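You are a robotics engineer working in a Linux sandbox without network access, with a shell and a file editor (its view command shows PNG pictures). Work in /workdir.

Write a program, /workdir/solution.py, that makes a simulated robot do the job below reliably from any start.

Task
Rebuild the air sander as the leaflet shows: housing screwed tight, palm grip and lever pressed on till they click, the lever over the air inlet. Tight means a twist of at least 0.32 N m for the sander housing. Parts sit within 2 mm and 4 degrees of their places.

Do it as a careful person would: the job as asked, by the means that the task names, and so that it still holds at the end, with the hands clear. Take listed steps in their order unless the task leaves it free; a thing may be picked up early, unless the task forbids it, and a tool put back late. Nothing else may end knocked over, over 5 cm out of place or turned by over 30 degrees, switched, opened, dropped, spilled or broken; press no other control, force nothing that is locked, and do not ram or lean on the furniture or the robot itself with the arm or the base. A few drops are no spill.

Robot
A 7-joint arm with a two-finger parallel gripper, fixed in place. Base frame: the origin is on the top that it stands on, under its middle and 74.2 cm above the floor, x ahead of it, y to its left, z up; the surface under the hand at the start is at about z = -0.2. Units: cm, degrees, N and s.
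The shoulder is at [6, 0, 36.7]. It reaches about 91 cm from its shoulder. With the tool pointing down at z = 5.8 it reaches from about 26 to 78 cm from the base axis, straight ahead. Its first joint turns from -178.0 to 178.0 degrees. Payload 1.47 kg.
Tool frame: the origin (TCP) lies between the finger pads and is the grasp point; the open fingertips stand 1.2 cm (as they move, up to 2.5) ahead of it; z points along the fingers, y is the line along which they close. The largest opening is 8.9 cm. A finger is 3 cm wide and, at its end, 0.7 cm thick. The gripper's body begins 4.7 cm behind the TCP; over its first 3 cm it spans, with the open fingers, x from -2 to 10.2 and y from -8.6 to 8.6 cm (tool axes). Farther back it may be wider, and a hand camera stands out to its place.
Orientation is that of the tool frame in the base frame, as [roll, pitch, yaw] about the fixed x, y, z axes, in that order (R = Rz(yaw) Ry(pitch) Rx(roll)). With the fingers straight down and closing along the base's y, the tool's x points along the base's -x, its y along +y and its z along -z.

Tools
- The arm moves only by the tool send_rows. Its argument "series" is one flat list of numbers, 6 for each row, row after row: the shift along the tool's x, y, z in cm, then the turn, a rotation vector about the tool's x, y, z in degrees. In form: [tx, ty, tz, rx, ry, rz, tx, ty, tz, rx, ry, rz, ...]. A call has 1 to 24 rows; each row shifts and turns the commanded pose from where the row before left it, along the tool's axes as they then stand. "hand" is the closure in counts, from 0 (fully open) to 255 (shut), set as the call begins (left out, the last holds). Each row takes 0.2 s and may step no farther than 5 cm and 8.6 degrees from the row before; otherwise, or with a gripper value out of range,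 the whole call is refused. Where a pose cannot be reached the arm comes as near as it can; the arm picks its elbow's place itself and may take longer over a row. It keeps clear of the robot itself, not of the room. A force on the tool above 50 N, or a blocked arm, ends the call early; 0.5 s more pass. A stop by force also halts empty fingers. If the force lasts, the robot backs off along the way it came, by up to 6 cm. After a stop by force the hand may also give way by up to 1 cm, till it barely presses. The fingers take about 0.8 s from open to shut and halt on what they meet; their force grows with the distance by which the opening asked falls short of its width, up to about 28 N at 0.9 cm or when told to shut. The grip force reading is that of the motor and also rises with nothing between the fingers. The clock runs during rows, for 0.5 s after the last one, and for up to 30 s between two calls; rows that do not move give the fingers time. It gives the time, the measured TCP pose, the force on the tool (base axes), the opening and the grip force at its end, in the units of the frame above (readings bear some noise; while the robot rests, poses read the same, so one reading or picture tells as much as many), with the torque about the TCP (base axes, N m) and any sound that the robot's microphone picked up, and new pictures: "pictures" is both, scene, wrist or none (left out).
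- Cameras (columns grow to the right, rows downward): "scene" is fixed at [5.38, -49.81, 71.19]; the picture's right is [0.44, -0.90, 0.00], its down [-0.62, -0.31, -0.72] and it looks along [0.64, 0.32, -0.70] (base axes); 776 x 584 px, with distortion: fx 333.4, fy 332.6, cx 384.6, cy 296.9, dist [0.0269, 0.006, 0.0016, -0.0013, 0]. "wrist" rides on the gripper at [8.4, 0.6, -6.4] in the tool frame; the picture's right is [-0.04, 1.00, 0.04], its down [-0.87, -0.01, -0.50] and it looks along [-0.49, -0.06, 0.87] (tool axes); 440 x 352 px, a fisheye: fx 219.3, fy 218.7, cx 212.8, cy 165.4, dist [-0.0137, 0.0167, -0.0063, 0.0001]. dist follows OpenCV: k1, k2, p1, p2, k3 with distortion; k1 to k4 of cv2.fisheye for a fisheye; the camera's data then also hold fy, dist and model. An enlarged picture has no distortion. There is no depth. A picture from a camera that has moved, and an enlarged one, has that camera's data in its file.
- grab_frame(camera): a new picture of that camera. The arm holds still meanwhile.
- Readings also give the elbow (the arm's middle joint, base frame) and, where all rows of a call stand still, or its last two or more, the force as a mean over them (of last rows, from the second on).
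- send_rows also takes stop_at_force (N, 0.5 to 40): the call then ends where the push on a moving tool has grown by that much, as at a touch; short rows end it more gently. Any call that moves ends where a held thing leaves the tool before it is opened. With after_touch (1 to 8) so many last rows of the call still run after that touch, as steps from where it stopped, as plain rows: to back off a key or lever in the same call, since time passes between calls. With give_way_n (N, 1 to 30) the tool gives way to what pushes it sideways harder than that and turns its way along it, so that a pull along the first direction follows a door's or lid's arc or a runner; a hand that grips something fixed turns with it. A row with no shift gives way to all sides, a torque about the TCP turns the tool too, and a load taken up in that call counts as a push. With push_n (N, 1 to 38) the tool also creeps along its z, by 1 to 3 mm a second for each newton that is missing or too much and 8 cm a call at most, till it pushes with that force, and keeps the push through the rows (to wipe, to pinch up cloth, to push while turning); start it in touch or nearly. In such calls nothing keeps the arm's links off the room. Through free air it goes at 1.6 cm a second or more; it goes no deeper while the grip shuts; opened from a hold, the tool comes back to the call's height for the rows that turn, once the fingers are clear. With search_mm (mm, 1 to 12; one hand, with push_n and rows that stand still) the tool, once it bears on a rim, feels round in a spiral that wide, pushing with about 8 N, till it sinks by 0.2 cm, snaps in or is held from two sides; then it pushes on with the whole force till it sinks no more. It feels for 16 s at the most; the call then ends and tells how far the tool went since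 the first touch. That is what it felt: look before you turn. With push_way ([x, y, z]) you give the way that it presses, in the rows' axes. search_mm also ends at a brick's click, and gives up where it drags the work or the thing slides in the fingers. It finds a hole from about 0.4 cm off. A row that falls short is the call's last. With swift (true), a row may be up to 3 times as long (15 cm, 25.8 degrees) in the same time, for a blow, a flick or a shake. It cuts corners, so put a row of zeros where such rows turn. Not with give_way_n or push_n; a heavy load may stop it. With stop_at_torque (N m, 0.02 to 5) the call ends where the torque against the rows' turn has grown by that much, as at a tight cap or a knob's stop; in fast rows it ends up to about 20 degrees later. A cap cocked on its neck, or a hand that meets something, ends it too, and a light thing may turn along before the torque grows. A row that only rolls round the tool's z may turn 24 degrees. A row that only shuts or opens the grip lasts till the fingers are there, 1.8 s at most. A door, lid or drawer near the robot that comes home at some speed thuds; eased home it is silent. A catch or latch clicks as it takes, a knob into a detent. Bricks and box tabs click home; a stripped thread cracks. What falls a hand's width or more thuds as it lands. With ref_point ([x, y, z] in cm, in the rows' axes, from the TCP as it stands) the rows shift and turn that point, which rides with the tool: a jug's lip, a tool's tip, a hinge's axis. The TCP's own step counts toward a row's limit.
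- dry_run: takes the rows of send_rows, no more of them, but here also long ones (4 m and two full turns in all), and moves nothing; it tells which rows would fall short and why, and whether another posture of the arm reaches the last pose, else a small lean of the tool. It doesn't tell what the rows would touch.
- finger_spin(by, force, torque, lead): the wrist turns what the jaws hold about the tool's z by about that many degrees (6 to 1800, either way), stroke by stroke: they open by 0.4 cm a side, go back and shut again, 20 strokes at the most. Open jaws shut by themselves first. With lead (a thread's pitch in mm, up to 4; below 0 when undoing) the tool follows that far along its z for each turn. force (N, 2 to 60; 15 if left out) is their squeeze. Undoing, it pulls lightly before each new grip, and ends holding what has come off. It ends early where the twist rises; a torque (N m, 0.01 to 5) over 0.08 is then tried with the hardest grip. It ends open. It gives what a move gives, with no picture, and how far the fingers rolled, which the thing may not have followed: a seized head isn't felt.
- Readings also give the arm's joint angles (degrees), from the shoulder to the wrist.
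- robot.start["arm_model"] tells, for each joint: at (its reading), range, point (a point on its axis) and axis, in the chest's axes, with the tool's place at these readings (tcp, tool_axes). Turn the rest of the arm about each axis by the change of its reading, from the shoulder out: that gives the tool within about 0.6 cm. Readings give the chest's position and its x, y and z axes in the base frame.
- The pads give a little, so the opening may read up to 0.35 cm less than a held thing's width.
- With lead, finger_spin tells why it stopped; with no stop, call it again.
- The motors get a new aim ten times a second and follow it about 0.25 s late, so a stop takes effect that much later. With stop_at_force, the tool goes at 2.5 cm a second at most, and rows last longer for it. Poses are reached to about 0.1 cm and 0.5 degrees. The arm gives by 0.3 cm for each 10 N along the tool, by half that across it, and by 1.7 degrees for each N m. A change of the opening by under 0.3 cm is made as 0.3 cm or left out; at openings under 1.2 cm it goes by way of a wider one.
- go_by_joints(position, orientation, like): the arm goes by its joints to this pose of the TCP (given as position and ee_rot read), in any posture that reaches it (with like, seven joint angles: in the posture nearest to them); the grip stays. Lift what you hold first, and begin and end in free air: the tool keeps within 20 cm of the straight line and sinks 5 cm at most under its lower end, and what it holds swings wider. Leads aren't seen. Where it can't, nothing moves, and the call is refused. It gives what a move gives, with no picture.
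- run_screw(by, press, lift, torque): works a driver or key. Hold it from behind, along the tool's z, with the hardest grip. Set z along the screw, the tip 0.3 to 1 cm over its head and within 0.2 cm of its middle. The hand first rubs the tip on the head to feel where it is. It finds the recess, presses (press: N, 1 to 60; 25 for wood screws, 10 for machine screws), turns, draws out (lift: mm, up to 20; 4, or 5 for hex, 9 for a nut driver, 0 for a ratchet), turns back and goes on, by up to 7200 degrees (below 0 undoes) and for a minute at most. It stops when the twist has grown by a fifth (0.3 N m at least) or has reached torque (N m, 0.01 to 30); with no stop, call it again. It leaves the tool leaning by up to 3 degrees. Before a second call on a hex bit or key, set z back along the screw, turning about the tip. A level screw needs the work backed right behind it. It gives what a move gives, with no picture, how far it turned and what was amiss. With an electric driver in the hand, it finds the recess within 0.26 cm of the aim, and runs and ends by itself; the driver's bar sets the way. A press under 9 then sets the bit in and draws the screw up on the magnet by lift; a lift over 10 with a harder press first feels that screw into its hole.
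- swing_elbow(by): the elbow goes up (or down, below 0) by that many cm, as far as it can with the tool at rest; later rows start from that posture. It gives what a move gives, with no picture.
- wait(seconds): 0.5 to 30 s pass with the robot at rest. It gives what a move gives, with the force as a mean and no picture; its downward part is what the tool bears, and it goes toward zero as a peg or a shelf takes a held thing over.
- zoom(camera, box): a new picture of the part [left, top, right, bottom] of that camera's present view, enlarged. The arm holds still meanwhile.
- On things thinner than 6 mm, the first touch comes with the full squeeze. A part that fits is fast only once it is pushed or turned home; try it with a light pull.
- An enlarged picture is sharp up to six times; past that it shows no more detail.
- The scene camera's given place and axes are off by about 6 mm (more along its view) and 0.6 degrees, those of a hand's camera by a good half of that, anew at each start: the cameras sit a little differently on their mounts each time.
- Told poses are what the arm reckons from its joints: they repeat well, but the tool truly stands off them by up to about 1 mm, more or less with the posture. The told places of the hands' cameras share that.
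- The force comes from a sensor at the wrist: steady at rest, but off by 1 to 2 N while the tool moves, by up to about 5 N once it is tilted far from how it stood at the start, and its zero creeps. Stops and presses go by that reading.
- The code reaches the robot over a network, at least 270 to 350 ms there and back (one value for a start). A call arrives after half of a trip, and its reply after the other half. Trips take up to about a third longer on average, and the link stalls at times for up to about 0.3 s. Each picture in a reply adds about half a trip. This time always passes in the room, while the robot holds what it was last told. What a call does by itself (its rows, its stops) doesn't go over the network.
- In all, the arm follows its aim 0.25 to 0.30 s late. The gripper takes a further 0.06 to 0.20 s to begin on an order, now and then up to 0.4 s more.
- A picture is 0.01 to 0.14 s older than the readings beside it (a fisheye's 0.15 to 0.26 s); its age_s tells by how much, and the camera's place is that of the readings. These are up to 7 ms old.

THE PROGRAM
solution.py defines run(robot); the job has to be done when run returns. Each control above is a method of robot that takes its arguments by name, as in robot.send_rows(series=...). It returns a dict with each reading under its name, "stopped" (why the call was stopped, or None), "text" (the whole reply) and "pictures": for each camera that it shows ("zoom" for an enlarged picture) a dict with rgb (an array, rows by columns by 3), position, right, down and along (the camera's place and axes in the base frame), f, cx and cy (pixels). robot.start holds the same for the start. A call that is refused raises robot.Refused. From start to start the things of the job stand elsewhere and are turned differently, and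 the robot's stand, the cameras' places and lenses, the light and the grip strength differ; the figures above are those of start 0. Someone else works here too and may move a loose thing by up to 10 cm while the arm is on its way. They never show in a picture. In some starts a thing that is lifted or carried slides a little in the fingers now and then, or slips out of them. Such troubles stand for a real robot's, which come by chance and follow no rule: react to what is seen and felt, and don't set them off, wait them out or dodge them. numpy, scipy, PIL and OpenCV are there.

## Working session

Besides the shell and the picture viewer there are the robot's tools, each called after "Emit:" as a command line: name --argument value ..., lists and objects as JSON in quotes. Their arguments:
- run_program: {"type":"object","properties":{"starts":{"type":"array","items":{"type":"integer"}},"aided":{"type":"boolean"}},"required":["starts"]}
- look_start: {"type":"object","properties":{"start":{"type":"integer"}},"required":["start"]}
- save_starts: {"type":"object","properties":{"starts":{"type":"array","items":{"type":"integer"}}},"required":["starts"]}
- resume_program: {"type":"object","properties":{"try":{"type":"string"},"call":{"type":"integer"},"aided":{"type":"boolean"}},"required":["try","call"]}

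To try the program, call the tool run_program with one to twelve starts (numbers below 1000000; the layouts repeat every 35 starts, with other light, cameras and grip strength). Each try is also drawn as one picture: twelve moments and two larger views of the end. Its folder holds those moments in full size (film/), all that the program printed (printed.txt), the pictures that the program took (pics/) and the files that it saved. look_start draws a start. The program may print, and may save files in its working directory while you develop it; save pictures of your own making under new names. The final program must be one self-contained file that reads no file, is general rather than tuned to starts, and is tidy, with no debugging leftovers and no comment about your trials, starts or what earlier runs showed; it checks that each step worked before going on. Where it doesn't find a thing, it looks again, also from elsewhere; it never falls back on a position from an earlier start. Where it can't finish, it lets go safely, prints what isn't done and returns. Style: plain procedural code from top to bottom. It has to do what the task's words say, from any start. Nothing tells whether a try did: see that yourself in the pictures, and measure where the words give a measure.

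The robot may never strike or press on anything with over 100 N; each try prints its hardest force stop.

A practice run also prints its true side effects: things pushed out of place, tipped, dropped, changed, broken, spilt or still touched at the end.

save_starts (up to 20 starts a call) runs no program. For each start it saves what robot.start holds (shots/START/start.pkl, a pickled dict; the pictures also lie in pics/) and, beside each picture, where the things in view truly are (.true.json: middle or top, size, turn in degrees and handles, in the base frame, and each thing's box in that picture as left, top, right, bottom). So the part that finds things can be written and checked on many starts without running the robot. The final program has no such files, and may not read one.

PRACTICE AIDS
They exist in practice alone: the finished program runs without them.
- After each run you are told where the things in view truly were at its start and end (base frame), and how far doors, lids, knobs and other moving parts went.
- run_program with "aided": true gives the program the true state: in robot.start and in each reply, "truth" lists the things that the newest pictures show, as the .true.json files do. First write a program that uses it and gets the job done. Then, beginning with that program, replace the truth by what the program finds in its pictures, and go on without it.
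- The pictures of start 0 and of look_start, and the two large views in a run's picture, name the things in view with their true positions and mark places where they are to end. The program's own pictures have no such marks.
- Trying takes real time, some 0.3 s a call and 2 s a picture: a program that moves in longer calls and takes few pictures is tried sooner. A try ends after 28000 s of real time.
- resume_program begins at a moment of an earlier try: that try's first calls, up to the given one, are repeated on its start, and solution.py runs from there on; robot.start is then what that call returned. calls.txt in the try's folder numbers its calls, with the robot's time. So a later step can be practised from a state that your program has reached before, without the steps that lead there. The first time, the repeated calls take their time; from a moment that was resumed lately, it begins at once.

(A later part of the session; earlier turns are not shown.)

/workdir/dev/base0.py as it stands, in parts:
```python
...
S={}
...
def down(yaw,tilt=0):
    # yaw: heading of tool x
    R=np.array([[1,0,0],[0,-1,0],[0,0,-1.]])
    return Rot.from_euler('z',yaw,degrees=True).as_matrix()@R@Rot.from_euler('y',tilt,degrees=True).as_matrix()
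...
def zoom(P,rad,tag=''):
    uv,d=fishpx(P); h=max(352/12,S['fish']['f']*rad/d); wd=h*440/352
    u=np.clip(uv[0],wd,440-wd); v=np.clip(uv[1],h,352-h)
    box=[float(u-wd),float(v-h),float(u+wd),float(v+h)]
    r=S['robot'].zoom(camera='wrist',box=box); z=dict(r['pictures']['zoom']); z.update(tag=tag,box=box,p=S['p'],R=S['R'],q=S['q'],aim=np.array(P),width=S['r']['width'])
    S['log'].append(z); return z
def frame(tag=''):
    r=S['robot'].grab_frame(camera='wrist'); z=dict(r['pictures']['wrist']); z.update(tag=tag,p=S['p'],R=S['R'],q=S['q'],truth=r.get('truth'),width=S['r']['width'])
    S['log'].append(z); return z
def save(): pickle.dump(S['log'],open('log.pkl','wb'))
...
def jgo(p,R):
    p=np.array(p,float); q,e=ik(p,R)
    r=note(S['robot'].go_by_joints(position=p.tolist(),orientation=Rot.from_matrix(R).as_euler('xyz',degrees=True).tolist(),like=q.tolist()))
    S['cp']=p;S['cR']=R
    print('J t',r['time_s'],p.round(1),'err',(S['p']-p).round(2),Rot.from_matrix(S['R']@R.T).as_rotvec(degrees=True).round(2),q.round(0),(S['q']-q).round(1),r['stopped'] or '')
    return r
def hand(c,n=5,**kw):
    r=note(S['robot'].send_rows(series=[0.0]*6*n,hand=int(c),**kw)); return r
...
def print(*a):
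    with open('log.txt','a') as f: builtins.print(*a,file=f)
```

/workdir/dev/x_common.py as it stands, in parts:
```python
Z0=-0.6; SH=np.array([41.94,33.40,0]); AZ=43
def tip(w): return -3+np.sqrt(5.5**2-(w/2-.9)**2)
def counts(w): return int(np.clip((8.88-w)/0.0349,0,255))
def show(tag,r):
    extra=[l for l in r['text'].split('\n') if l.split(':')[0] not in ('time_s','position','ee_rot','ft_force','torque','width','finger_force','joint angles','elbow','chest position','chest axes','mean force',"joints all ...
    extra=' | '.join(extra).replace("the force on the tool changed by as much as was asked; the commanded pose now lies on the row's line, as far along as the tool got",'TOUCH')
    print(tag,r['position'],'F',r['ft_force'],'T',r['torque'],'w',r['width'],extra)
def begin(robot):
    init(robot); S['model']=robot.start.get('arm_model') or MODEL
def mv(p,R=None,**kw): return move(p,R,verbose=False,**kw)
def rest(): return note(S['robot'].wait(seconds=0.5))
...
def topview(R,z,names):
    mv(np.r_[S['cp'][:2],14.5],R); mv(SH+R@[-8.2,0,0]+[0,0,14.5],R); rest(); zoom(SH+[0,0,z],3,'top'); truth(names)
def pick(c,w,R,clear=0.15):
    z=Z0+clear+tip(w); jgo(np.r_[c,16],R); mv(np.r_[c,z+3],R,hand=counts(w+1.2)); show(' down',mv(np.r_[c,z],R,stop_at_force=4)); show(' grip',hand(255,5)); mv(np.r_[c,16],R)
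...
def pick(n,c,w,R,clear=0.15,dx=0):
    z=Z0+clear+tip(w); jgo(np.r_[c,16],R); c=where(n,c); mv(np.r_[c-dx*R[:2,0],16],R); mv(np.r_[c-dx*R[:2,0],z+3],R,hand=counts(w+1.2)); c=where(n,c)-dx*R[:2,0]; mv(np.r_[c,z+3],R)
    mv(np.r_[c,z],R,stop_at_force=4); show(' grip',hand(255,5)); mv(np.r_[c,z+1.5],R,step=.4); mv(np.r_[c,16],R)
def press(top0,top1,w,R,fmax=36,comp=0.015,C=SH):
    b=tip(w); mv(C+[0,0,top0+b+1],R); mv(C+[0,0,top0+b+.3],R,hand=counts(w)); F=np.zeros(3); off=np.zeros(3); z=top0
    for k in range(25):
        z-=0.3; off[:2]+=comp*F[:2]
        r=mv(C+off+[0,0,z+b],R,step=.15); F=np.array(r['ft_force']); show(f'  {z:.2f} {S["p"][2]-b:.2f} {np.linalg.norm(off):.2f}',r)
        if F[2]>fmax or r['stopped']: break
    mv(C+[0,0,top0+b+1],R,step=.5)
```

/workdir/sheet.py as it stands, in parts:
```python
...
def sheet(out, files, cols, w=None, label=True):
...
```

```bash
cd /workdir; d=$(ls -d runs/* | tail -1); grep -v ^J $d/log.txt;  python3 -c "
import pickle; from sheet import sheet
L=pickle.load(open('$d/log.pkl','rb')); sheet('v/a.png',[v['rgb'][:,:,::-1] for v in L if v['tag']!='t'][:20],7,270)"
```

```text
  5.30 5.35 0.00 [41.93, 33.43, 7.84] F [0.0, -0.5, -0.3] T [0.08, 0.01, -0.01] w 1.32 
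  5.00 5.30 0.01 [41.93, 33.44, 7.79] F [-2.4, -2.7, 6.6] T [0.03, 0.08, 0.01] w 1.32 
  4.70 5.30 0.06 [41.94, 33.43, 7.79] F [-3.9, -3.7, 12.2] T [-0.02, 0.1, -0.03] w 1.32 
  4.40 5.30 0.14 [41.94, 33.43, 7.79] F [-6.3, -6.0, 19.2] T [-0.06, 0.18, -0.03] w 1.32 
  4.10 5.32 0.27 [41.93, 33.4, 7.81] F [-6.4, -5.3, 23.6] T [-0.11, 0.17, -0.03] w 1.36 
  3.80 5.21 0.39 [41.91, 33.4, 7.7] F [-5.9, -5.0, 25.9] T [-0.07, 0.2, -0.02] w 1.36 
  3.50 4.88 0.51 [41.9, 33.4, 7.37] F [-3.7, -4.4, 25.3] T [-0.04, 0.17, -0.01] w 1.36 
  3.20 4.67 0.60 [41.9, 33.39, 7.16] F [-3.2, -3.5, 25.3] T [-0.02, 0.14, -0.02] w 1.36 
  2.90 4.66 0.67 [41.9, 33.4, 7.15] F [-5.1, -5.2, 31.7] T [-0.12, 0.23, -0.03] w 1.4 
  2.60 4.65 0.78 [41.91, 33.4, 7.14] F [-6.3, -6.2, 37.8] T [-0.17, 0.31, -0.03] w 1.4 
  TRUTH lower end plate [41.9, 33.4, 4.2] 29.0 0 [3.5, 4.9] {}
slotted rotor
 grip [30.59, 21.85, 2.74] F [-0.1, -0.3, -0.3] T [0.05, 0.0, -0.01] w 3.04 
 hover [41.93, 33.38, 11.89] F [-0.1, -0.2, -0.3] T [0.04, 0.0, -0.02] w 0.0 
 insert [41.96, 33.41, 10.52] F [-0.6, -0.2, 0.8] T [0.01, -0.05, -0.01] w 0.0 stopped in row 1: TOUCH
 bottom at 7.4556267514014
  TRUTH slotted rotor [27.3, 24.2, 0.9] 99.0 30 [-0.9, 2.8] {}
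motor cylinder
 grip [35.13, 18.64, 2.39] F [-0.2, -0.3, -0.1] T [0.05, -0.02, 0.0] w 4.16 
 hover [41.91, 33.44, 11.83] F [-0.4, -0.5, -0.9] T [0.08, -0.05, -0.01] w 4.16 
 insert [41.94, 33.42, 7.65] F [-0.2, -0.5, 0.2] T [0.06, -0.01, 0.0] w 4.16 stopped in row 2: TOUCH
 bottom at 4.680279336874218
  TRUTH motor cylinder [41.9, 33.4, 5.6] 86.0 0 [4.7, 6.5] {}
vane 0
 grip [27.98, 31.5, 3.22] F [-0.5, -0.3, -0.3] T [0.06, -0.07, -0.01] w 0.28 
  err [ 0.05 -0.02 -0.05]
 insert [42.34, 35.5, 9.0] F [-0.2, -0.3, 0.2] T [0.06, -0.02, 0.0] w 0.28 
  err [ 0.03  0.01 -9.  ] 5.49206690569717
  TRUTH slotted rotor [27.4, 23.9, 0.8] 103.0 24 [-0.9, 2.5] {}
vane 1
 grip [26.28, 29.21, 3.21] F [-0.4, -0.2, -0.1] T [0.04, -0.06, 0.0] w 0.28 
  err [ 0.03 -0.08 -0.09]
 insert [40.08, 34.45, 8.97] F [-0.5, -0.1, 0.3] T [0.03, -0.06, 0.0] w 0.0 
  err [ 0.03 -0.02 -8.97] 5.462066905697171
  TRUTH slotted rotor [27.4, 23.9, 0.8] 103.0 24 [-0.9, 2.5] {}
vane 2
 grip [24.52, 27.13, 3.21] F [-0.6, -0.1, 0.4] T [0.06, -0.06, -0.02] w 0.28 
  err [-0.02 -0.03 -0.  ]
 insert [40.34, 31.94, 8.97] F [-0.4, -0.2, 0.5] T [0.08, -0.08, 0.0] w 0.28 
  err [ 0.   -0.02 -8.97] 5.462066905697171
  TRUTH slotted rotor [27.7, 23.7, 0.7] 103.0 20 [-0.8, 2.3] {}
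vane 3
 grip [22.73, 24.87, 3.19] F [-0.5, -0.2, -0.2] T [0.05, -0.07, -0.01] w 0.28 
  err [-0.04 -0.02 -0.01]
 insert [42.87, 31.44, 8.97] F [-0.6, 0.2, 0.4] T [0.01, -0.11, 0.01] w 0.28 stopped in row 8: TOUCH
  err [ 0.    0.01 -8.97] 5.462066905697171
  TRUTH slotted rotor [27.7, 23.7, 0.7] 103.0 20 [-0.8, 2.3] {}
vane 4
 grip [20.87, 22.83, 3.21] F [-0.6, -0.2, 0.2] T [0.04, -0.07, 0.0] w 0.28 
  err [-0.02  0.    0.01]
 insert [44.1, 33.63, 8.98] F [-0.6, 0.0, 0.2] T [0.02, -0.09, -0.01] w 0.28 
  err [-0.   -0.03 -8.98] 5.4720669056971705
  TRUTH slotted rotor [27.7, 23.7, 0.7] 103.0 20 [-0.8, 2.3] {}
  TRUTH rotor vane [43.0, 33.5, 5.6] 7.0 0 [4.7, 6.5] {}
  TRUTH rotor vane [42.4, 32.3, 5.6] 104.0 0 [4.7, 6.5] {}
  TRUTH rotor vane [41.1, 32.6, 5.6] -132.0 0 [4.7, 6.5] {}
  TRUTH rotor vane [27.3, 30.0, 0.5] -26.0 90 [0.4, 0.7] {}
  TRUTH rotor vane [42.2, 34.4, 5.6] -100.0 0 [4.7, 6.5] {}
```

View /workdir/v/a.png

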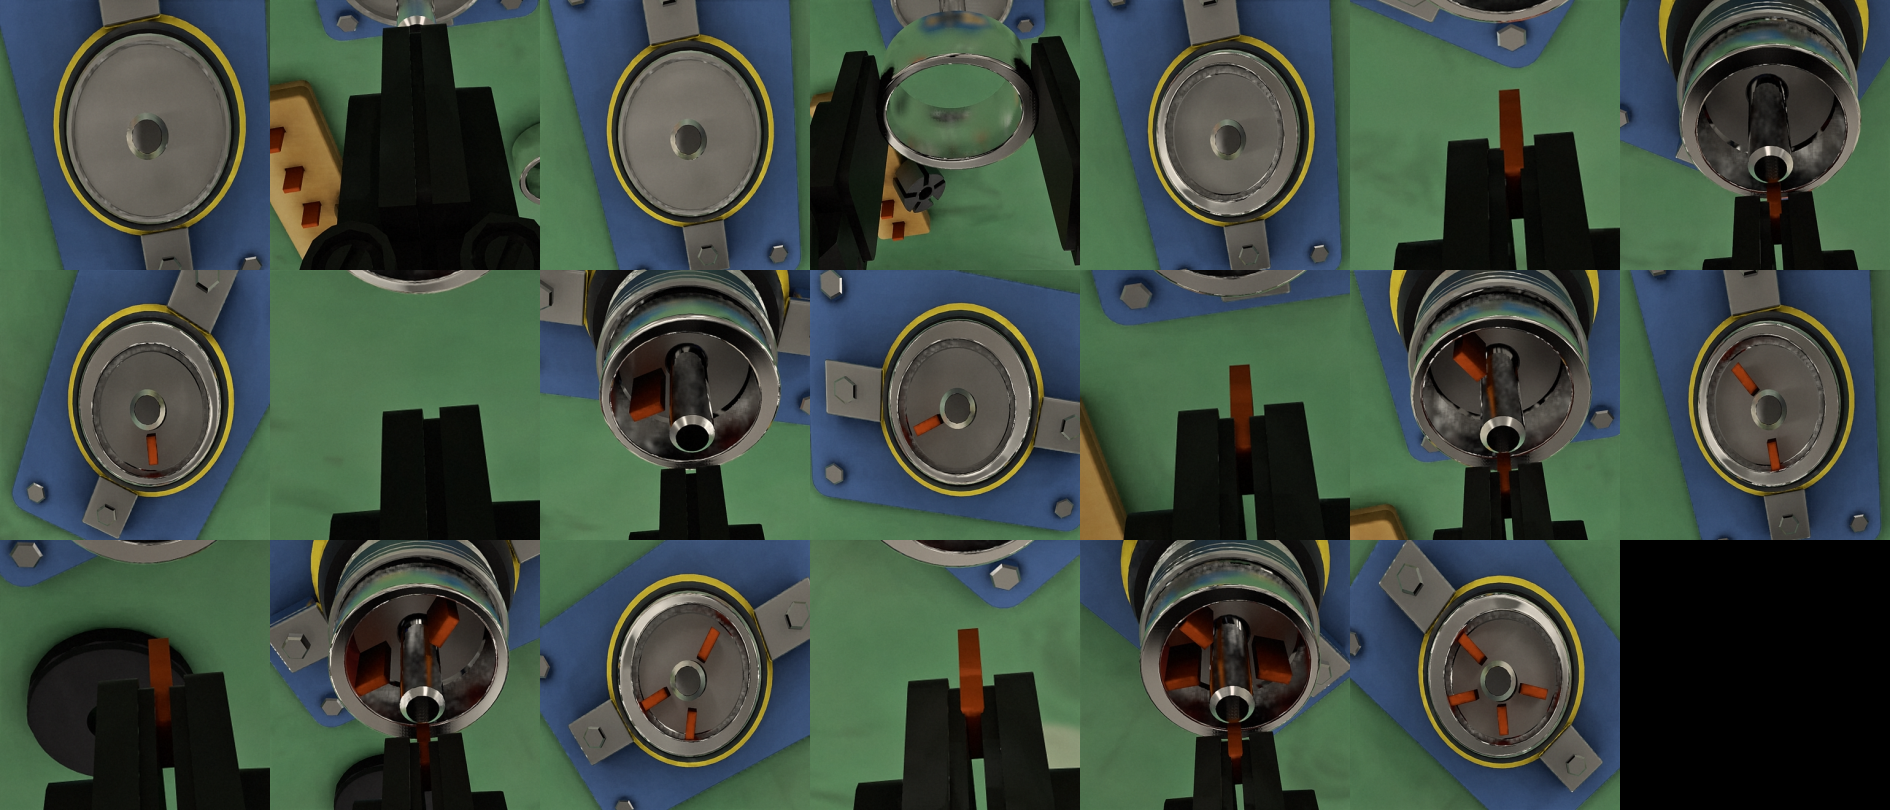

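```bash
cd /workdir
tail -1 runs/013_start11/calls.txt; cat dev/base0.py dev/x_common.py > solution.py; cat >> solution.py <<'EOF'
def htruth():
    return [t for t in frame('t')['truth'] if t['name']=='sander housing'][0]
def unit(a): return np.array([np.cos(np.radians(a)),np.sin(np.radians(a)),0])
def run(robot):
    begin(robot)
    R=down(AZ); jgo(SH+[0,0,16],R)
    for n,c,w,h,seat,clear,dyaw in [('upper end plate',[55.8,15.4],4.64,1.2,6.54,.25,0),('small bearing',[59.13,40.17],2.04,.844,7.2,.15,0)]:
        print(n); pick(n,c,w,down(AZ+dyaw),clear)
        b=tip(w)+clear
        jgo(SH+[0,0,16],R); mv(SH+[0,0,8.2+b+0.6],R); show(' hover',rest()); zoom(S['p']-[0,0,b-h],w/2+.5,'held')
        show(' insert',mv(SH+[0,0,seat+b-0.5],R,stop_at_force=10)); 
        print(' bottom at',S['p'][2]-b)
        hand(counts(w+1.0),4); topview(R,seat+h,[n])
    press(8.7,8,1.3,R); topview(R,8,['small bearing','upper end plate'])
    A=np.array([45.8,56.9,2.1])-1.4*unit(60)+3.85*unit(150)
    g=A-2.0*unit(150); R=down(150)
    jgo(np.r_[g[:2],16],R); hand(counts(7.5)); print(htruth())
    mv(np.r_[g[:2],3.6],R,stop_at_force=5); show('grip',hand(255,5)); mv(np.r_[g[:2],18],R)
    R=down(0); jgo([52,3,18],R); show('set',mv([52,3,3.3],R,stop_at_force=3)); hand(counts(7.5)); mv([52,3,14],R); rest(); zoom([50,3,2],6,'lying'); t=htruth(); print(t)
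    h=t['yaw']+90; A=np.r_[t['centre'][:2],2.1]-1.45*unit(h-90)+3.8*unit(h)
    R=down(h,50); corner=np.array([-1.5,0,tip(5.39)]); P=A-2.4*unit(h)-[0,0,1.2]-R@corner
    jgo(P+[0,0,9],R); hand(counts(7.2)); mv(P+[0,0,4],R); show('down',mv(P,R,stop_at_force=5)); show('grip',hand(255,5)); mv(P+[0,0,5],R); rest(); zoom(S['p']+R@[0,0,2],5,'held')
    R2=down(h,-40); P2=np.array([50,3,Z0+2.4])-R2@corner
    jgo(P2+[0,0,5],R2); rest(); zoom(S['p']+R2@[0,0,2],5,'held'); show('set',mv(P2-[0,0,.4],R2,stop_at_force=3)); print(P2)
    hand(counts(7.2)); mv(S['cp']-R2[:,2]*4,R2); mv(S['cp']+[0,0,8],R2)
    R=down(0); jgo([43,3,18],R); rest(); zoom([50,3,6],6,'standing'); print(htruth())
    jgo([50,3,13],R); rest(); zoom([50,3,4],6,'standing'); zoom([50,3,6.5],1.5,'standing')
    save()
EOF
```

```text
258 363.4 s grab_frame
```

Emit:
resume_program --try "runs/013_start11" --call 256 --aided true

```text
start 11: the program ran to its end; ended at 518 s after 98 calls; force stops 0; side effects: none; picture: runs/014_start11/film.png
truly, at the start (base frame, cm): large bearing middle [34.5, 38.0, -0.2], turned -74.0 degrees; lower end plate middle [28.2, 44.7, 0.1], turned 28.0 degrees; slotted rotor middle [34.7, 26.2, 0.3], turned 104.0 degrees; motor cylinder middle [35.1, 18.7, 0.3], turned 87.0 degrees; rotor vane middle [21.8, 22.1, 0.6], turned 142.0 degrees; rotor vane middle [23.6, 24.3, 0.6], turned -39.0 degrees; rotor vane middle [25.3, 26.4, 0.6], turned 142.0 degrees; rotor vane middle [27.1, 28.6, 0.6], turned -39.0 degrees; rotor vane middle [28.8, 30.8, 0.6], turned -39.0 degrees; upper end plate middle [55.8, 15.4, 0.0], turned 40.0 degrees; small bearing middle [59.1, 40.2, -0.2], turned -8.0 degrees; sander housing middle [45.8, 56.9, 1.4], turned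 60.0 degrees; palm grip middle [44.9, 22.6, 0.0], turned 60.0 degrees; throttle lever middle [56.1, 44.2, -0.1], turned 58.0 degrees; vane holder middle [25.3, 26.4, -0.1], turned 51.0 degrees; leaflet middle [17.7, 58.9, 12.6], turned 43.0 degrees
truly, at the end (base frame, cm): lower end plate middle [41.9, 33.4, 4.2], turned 29.0 degrees; slotted rotor middle [29.5, 24.9, 0.3], turned 40.0 degrees; motor cylinder middle [42.0, 33.4, 5.6], turned 86.0 degrees; upper end plate middle [42.0, 33.4, 7.0], turned 38.0 degrees; small bearing middle [41.9, 33.4, 7.6], turned -7.0 degrees; sander housing middle [50.7, 1.5, 3.2], turned -109.0 degrees; palm grip middle [44.9, 22.6, 0.0], turned 60.0 degrees; throttle lever middle [56.1, 44.2, -0.1], turned 58.0 degrees; vane holder middle [25.3, 26.4, -0.1], turned 51.0 degrees
```

```bash
cd /workdir; cat > last.sh <<'EOF'
d=$(ls -d runs/* | tail -1); grep -v ^J $d/log.txt; tail -1 $d/calls.txt; python3 -c "
import pickle; from sheet import sheet
L=pickle.load(open('$d/log.pkl','rb')); sheet('v/a.png',[v['rgb'][:,:,::-1] for v in L if v['tag']!='t'][:24],${1:-6},${2:-300})"
EOF
sh last.sh
```

```text
upper end plate
 grip [55.84, 15.44, 1.98] F [-0.5, -0.5, 0.6] T [0.09, -0.07, -0.01] w 4.64 
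 hover [41.95, 33.45, 11.39] F [-0.3, -0.3, -1.0] T [0.05, -0.03, 0.0] w 4.64 
 insert [42.01, 33.47, 8.91] F [-2.1, -1.7, 4.9] T [0.01, -0.09, -0.01] w 4.64 
 bottom at 6.346470099830058
  TRUTH upper end plate [41.9, 33.4, 7.0] 39.0 4 [6.2, 7.8] {}
small bearing
 grip [59.16, 40.18, 2.11] F [-0.7, -0.1, -0.1] T [0.03, -0.11, -0.01] w 2.0 
 hover [41.95, 33.41, 11.49] F [-0.7, -0.1, 0.3] T [0.03, -0.11, -0.01] w 2.0 
 insert [41.99, 33.42, 10.34] F [1.3, 1.3, -4.9] T [0.05, -0.09, -0.02] w 2.0 stopped in row 1: TOUCH
 bottom at 7.69130924673882
  TRUTH small bearing [42.0, 33.4, 8.1] -7.0 1 [7.6, 8.5] {}
  8.40 8.52 0.00 [41.85, 33.39, 11.01] F [-0.7, 0.0, 0.1] T [0.0, -0.1, -0.01] w 1.32 
  8.10 8.50 0.01 [41.87, 33.42, 10.99] F [-2.0, -1.5, 3.9] T [0.04, -0.04, 0.0] w 1.32 
  7.80 8.49 0.05 [41.87, 33.43, 10.98] F [-4.7, -3.8, 10.9] T [-0.07, -0.01, -0.01] w 1.32 
  7.50 8.47 0.14 [41.89, 33.43, 10.96] F [-5.3, -4.5, 16.3] T [-0.09, 0.06, -0.01] w 1.32 
  7.20 8.32 0.24 [41.9, 33.44, 10.81] F [-6.0, -4.4, 18.9] T [-0.15, 0.07, -0.02] w 1.36 
  6.90 8.22 0.35 [41.88, 33.42, 10.71] F [-6.6, -4.5, 22.0] T [-0.15, 0.05, -0.02] w 1.36 
  6.60 8.09 0.47 [41.86, 33.39, 10.58] F [-5.3, -5.1, 23.7] T [-0.09, 0.0, -0.02] w 1.36 
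  6.30 8.06 0.58 [41.86, 33.37, 10.55] F [-6.5, -6.1, 29.6] T [-0.13, -0.02, -0.02] w 1.4 
  6.00 8.06 0.71 [41.9, 33.34, 10.55] F [-5.5, -6.1, 34.0] T [-0.16, -0.07, -0.04] w 1.08 
  5.70 8.05 0.84 [41.9, 33.33, 10.54] F [-6.9, -7.0, 39.9] T [-0.18, -0.03, -0.02] w 1.08 
  TRUTH upper end plate [42.0, 33.4, 7.0] 38.0 3 [6.3, 7.7] {}
  TRUTH small bearing [41.9, 33.4, 7.6] -7.0 3 [7.2, 8.1] {}
{'name': 'sander housing', 'centre': [45.8, 56.9, 1.4], 'size': [8.6, 5.4, 7.6], 'yaw': 60.0, 'tilt': 90, 'foot_top_z': [-2.8, 5.6]}
grip [43.49, 56.6, 3.66] F [-0.6, 0.0, 0.1] T [0.04, -0.09, 0.01] w 5.36 
set [52.08, 3.06, 3.65] F [-0.6, 0.1, -0.2] T [0.06, -0.09, -0.02] w 5.36 stopped in row 4: TOUCH
{'name': 'sander housing', 'centre': [50.2, 1.5, 1.4], 'size': [8.6, 5.4, 7.6], 'yaw': -91.0, 'tilt': 90, 'foot_top_z': [-2.8, 5.6]}
down [50.88, 2.95, 3.44] F [0.2, 0.5, 2.3] T [-0.03, 0.28, -0.05] w 7.2 
grip [50.88, 2.96, 3.48] F [-0.1, 0.7, 3.3] T [-0.06, 0.34, -0.08] w 5.36 
set [52.56, 2.95, 2.64] F [-1.0, 0.0, -1.8] T [0.03, 0.05, -0.03] w 5.36 stopped in row 2: TOUCH
[52.56206583  2.95527897  2.52023052]
{'name': 'sander housing', 'centre': [50.7, 1.5, 3.2], 'size': [8.6, 5.4, 7.6], 'yaw': -109.0, 'tilt': 0, 'foot_top_z': [-0.6, 6.9]}
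354 518.1 s zoom
```

View /workdir/v/a.png

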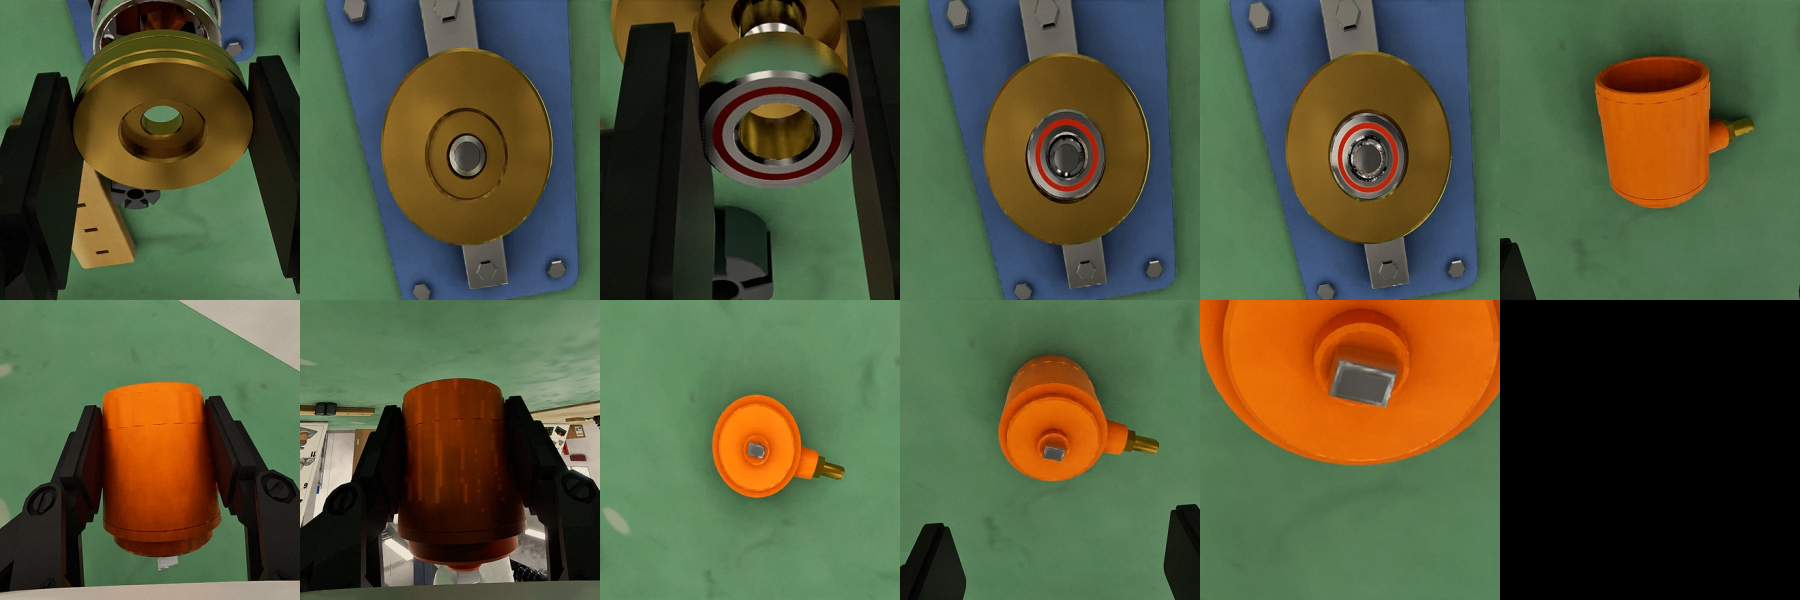

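```bash
cd /workdir && ls && cat dev/base0.py && cat dev/x_common.py
```

```text
dev
last.sh
pics
runs
sheet.py
shots
solution.py
start0
v
import numpy as np, cv2, pickle, time
from scipy.spatial.transform import Rotation as Rot
S={}
def note(r):
    if 'position' in r:
        S['r']=r; S['p']=np.array(r['position'],float); S['R']=Rot.from_euler('xyz',r['ee_rot'],degrees=True).as_matrix(); S['q']=np.array(r['joint angles'])
    return r
def init(robot):
    S['robot']=robot; note(robot.start); S['cp']=S['p'].copy(); S['cR']=S['R'].copy()
    w=robot.start.get('pictures',{}).get('wrist') or robot.grab_frame(camera='wrist')['pictures']['wrist']
    S['fish']=w
    S['cam_p']=S['R'].T@(w['position']-S['p']); S['cam_R']=S['R'].T@np.array([w['right'],w['down'],w['along']]).T
    S['log']=[]
def down(yaw,tilt=0):
    # yaw: heading of tool x
    R=np.array([[1,0,0],[0,-1,0],[0,0,-1.]])
    return Rot.from_euler('z',yaw,degrees=True).as_matrix()@R@Rot.from_euler('y',tilt,degrees=True).as_matrix()
def rows(p0,R0,p1,R1,step=4,turn=8):
    rv=Rot.from_matrix(R0.T@R1).as_rotvec(degrees=True)
    n=int(max(1,np.ceil(np.linalg.norm(p1-p0)/step),np.ceil(np.linalg.norm(rv)/turn)))
    out=[]
    for i in range(n):
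        R=R0@Rot.from_rotvec(rv*i/n,degrees=True).as_matrix()
        out.append(np.r_[R.T@(p1-p0)/n,rv/n])
    return out
def move(p,R=None,step=4,fromcmd=True,verbose=True,**kw):
    p=np.array(p,float); R=S['cR'] if R is None else R
    rs=rows(S['cp'],S['cR'],p,R,step) if fromcmd else rows(S['p'],S['R'],p,R,step)
    for i in range(0,len(rs),24):
        r=note(S['robot'].send_rows(series=[float(x) for x in np.ravel(rs[i:i+24])],**kw))
        if r['stopped']: break
    S['cp']=p; S['cR']=R
    if r['stopped']: S['cp']=S['p'].copy(); S['cR']=S['R'].copy()
    if verbose: print('t',r['time_s'],'to',p.round(2),'err',(S['p']-p).round(2),Rot.from_matrix(S['R']@R.T).as_rotvec(degrees=True).round(2),'q',r['joint angles'],'F',r['ft_force'],'w',r['width'],r['stopped'] or '')
    return r
def fishpx(P):
    c=S['cam_R'].T@(S['R'].T@(np.array(P)-S['p'])-S['cam_p']); w=S['fish']
    rr=np.hypot(c[0],c[1]); th=np.arctan2(rr,c[2]); k=w['dist']; td=th*(1+k[0]*th**2+k[1]*th**4+k[2]*th**6+k[3]*th**8)
    return np.array([w['cx']+w['f']*td*c[0]/rr,w['cy']+w['fy']*td*c[1]/rr]),np.linalg.norm(c)
def zoom(P,rad,tag=''):
    uv,d=fishpx(P); h=max(352/12,S['fish']['f']*rad/d); wd=h*440/352
    u=np.clip(uv[0],wd,440-wd); v=np.clip(uv[1],h,352-h)
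    box=[float(u-wd),float(v-h),float(u+wd),float(v+h)]
    r=S['robot'].zoom(camera='wrist',box=box); z=dict(r['pictures']['zoom']); z.update(tag=tag,box=box,p=S['p'],R=S['R'],q=S['q'],aim=np.array(P),width=S['r']['width'])
    S['log'].append(z); return z
def frame(tag=''):
    r=S['robot'].grab_frame(camera='wrist'); z=dict(r['pictures']['wrist']); z.update(tag=tag,p=S['p'],R=S['R'],q=S['q'],truth=r.get('truth'),width=S['r']['width'])
    S['log'].append(z); return z
def save(): pickle.dump(S['log'],open('log.pkl','wb'))
def rotm(a,th):
    K=np.array([[0,-a[2],a[1]],[a[2],0,-a[0]],[-a[1],a[0],0]]); return np.eye(3)+np.sin(th)*K+(1-np.cos(th))*K@K
def fk(q):
    m=S['model']; R=np.eye(3); t=np.array([0,0,36.7]); ax=[];pt=[]
    for i in range(7):
        a=np.array(m['axis'][i]); a=a/np.linalg.norm(a); c=np.array(m['point'][i]); ax.append(R@a); pt.append(R@c+t)
        Q=rotm(a,np.radians(q[i]-m['at'][i])); t=t+R@(c-Q@c); R=R@Q
    return R@m['tcp']+t,R@np.array(m['tool_axes']).T,np.array(ax),np.array(pt)
def ik(p,R,q3=0):
    az=np.degrees(np.arctan2(p[1],p[0]-6)); hd=np.degrees(np.arctan2(R[1,0],R[0,0]))
    q=np.array([az,30,q3,110,0,40,(az-hd+180)%360-180.])
    for i in range(100):
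        a,B,ax,pt=fk(q); e=np.r_[(p-a)/30,Rot.from_matrix(R@B.T).as_rotvec()]
        J=np.r_[np.cross(ax,a-pt).T/30,ax.T]; J[:,2]=0
        d=J.T@np.linalg.solve(J@J.T+1e-3*np.eye(6),e); q=q+np.degrees(d)*min(1,0.3/(np.abs(d).max()+1e-9))
        q=np.clip(q,*np.array(S['model']['range']).T)
    return q,np.linalg.norm(e)
def jgo(p,R):
    p=np.array(p,float); q,e=ik(p,R)
    r=note(S['robot'].go_by_joints(position=p.tolist(),orientation=Rot.from_matrix(R).as_euler('xyz',degrees=True).tolist(),like=q.tolist()))
    S['cp']=p;S['cR']=R
    print('J t',r['time_s'],p.round(1),'err',(S['p']-p).round(2),Rot.from_matrix(S['R']@R.T).as_rotvec(degrees=True).round(2),q.round(0),(S['q']-q).round(1),r['stopped'] or '')
    return r
def hand(c,n=5,**kw):
    r=note(S['robot'].send_rows(series=[0.0]*6*n,hand=int(c),**kw)); return r
import builtins
def print(*a):
    with open('log.txt','a') as f: builtins.print(*a,file=f)
Z0=-0.6; SH=np.array([41.94,33.40,0]); AZ=43
def tip(w): return -3+np.sqrt(5.5**2-(w/2-.9)**2)
def counts(w): return int(np.clip((8.88-w)/0.0349,0,255))
def show(tag,r):
    extra=[l for l in r['text'].split('\n') if l.split(':')[0] not in ('time_s','position','ee_rot','ft_force','torque','width','finger_force','joint angles','elbow','chest position','chest axes','mean force',"joints allow a turn about the tool's z of")]
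    extra=' | '.join(extra).replace("the force on the tool changed by as much as was asked; the commanded pose now lies on the row's line, as far along as the tool got",'TOUCH')
    print(tag,r['position'],'F',r['ft_force'],'T',r['torque'],'w',r['width'],extra)
def begin(robot):
    init(robot); S['model']=robot.start.get('arm_model') or MODEL
def mv(p,R=None,**kw): return move(p,R,verbose=False,**kw)
def rest(): return note(S['robot'].wait(seconds=0.5))
def truth(names):
    for t in frame('t')['truth']:
        if t['name'] in names: print('  TRUTH',t['name'],t['centre'],t['yaw'],t['tilt'],t['foot_top_z'],{k:v for k,v in t.items() if k not in('name','centre','size','yaw','tilt','foot_top_z','box')})
def topview(R,z,names):
    mv(np.r_[S['cp'][:2],14.5],R); mv(SH+R@[-8.2,0,0]+[0,0,14.5],R); rest(); zoom(SH+[0,0,z],3,'top'); truth(names)
def pick(c,w,R,clear=0.15):
    z=Z0+clear+tip(w); jgo(np.r_[c,16],R); mv(np.r_[c,z+3],R,hand=counts(w+1.2)); show(' down',mv(np.r_[c,z],R,stop_at_force=4)); show(' grip',hand(255,5)); mv(np.r_[c,16],R)
MODEL={'at': [37.25, 3.39, 7.31, 111.08, -0.47, 65.56, -135.21], 'range': [[-175.0, 175.0], [-116.0, 118.0], [-175.0, 175.0], [-3.0, 181.0], [-175.0, 175.0], [-95.0, 178.0], [-175.0, 175.0]], 'point': [[6.0, 0.0, 0.0], [6.0, 0.0, 0.0], [7.38, 1.05, 29.25], [11.11, 4.73, 28.94], [35.58, 28.89, 21.83], [35.58, 28.89, 21.83], [40.98, 34.24, 12.13]], 'axis': [[0.0, 0.0, 1.0], [-0.6054, 0.796, 0.0], [0.0471, 0.0358, 0.9983], [-0.7015, 0.7126, 0.0075], [0.6466, 0.6409, -0.4137], [-0.704, 0.7103, 0.0], [0.0001, 0.0001, -1.0]], 'slides': [False, False, False, False, False, False, False], 'tcp': [40.98, 34.24, -2.85], 'tool_axes': [[-1.0, 0.0007, -0.0001], [0.0007, 1.0, 0.0001], [0.0001, 0.0001, -1.0]]}
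def where(n,c):
    T=[t for t in frame('t')['truth'] if t['name']==n]
    t=min(T,key=lambda t:np.hypot(*(np.array(t['centre'][:2])-c)))
    return np.array(c) if np.hypot(*(np.array(t['centre'][:2])-c))<.15 else np.array(t['centre'][:2])
def pick(n,c,w,R,clear=0.15,dx=0):
    z=Z0+clear+tip(w); jgo(np.r_[c,16],R); c=where(n,c); mv(np.r_[c-dx*R[:2,0],16],R); mv(np.r_[c-dx*R[:2,0],z+3],R,hand=counts(w+1.2)); c=where(n,c)-dx*R[:2,0]; mv(np.r_[c,z+3],R)
    mv(np.r_[c,z],R,stop_at_force=4); show(' grip',hand(255,5)); mv(np.r_[c,z+1.5],R,step=.4); mv(np.r_[c,16],R)
def press(top0,top1,w,R,fmax=36,comp=0.015,C=SH):
    b=tip(w); mv(C+[0,0,top0+b+1],R); mv(C+[0,0,top0+b+.3],R,hand=counts(w)); F=np.zeros(3); off=np.zeros(3); z=top0
    for k in range(25):
        z-=0.3; off[:2]+=comp*F[:2]
        r=mv(C+off+[0,0,z+b],R,step=.15); F=np.array(r['ft_force']); show(f'  {z:.2f} {S["p"][2]-b:.2f} {np.linalg.norm(off):.2f}',r)
        if F[2]>fmax or r['stopped']: break
    mv(C+[0,0,top0+b+1],R,step=.5)
```

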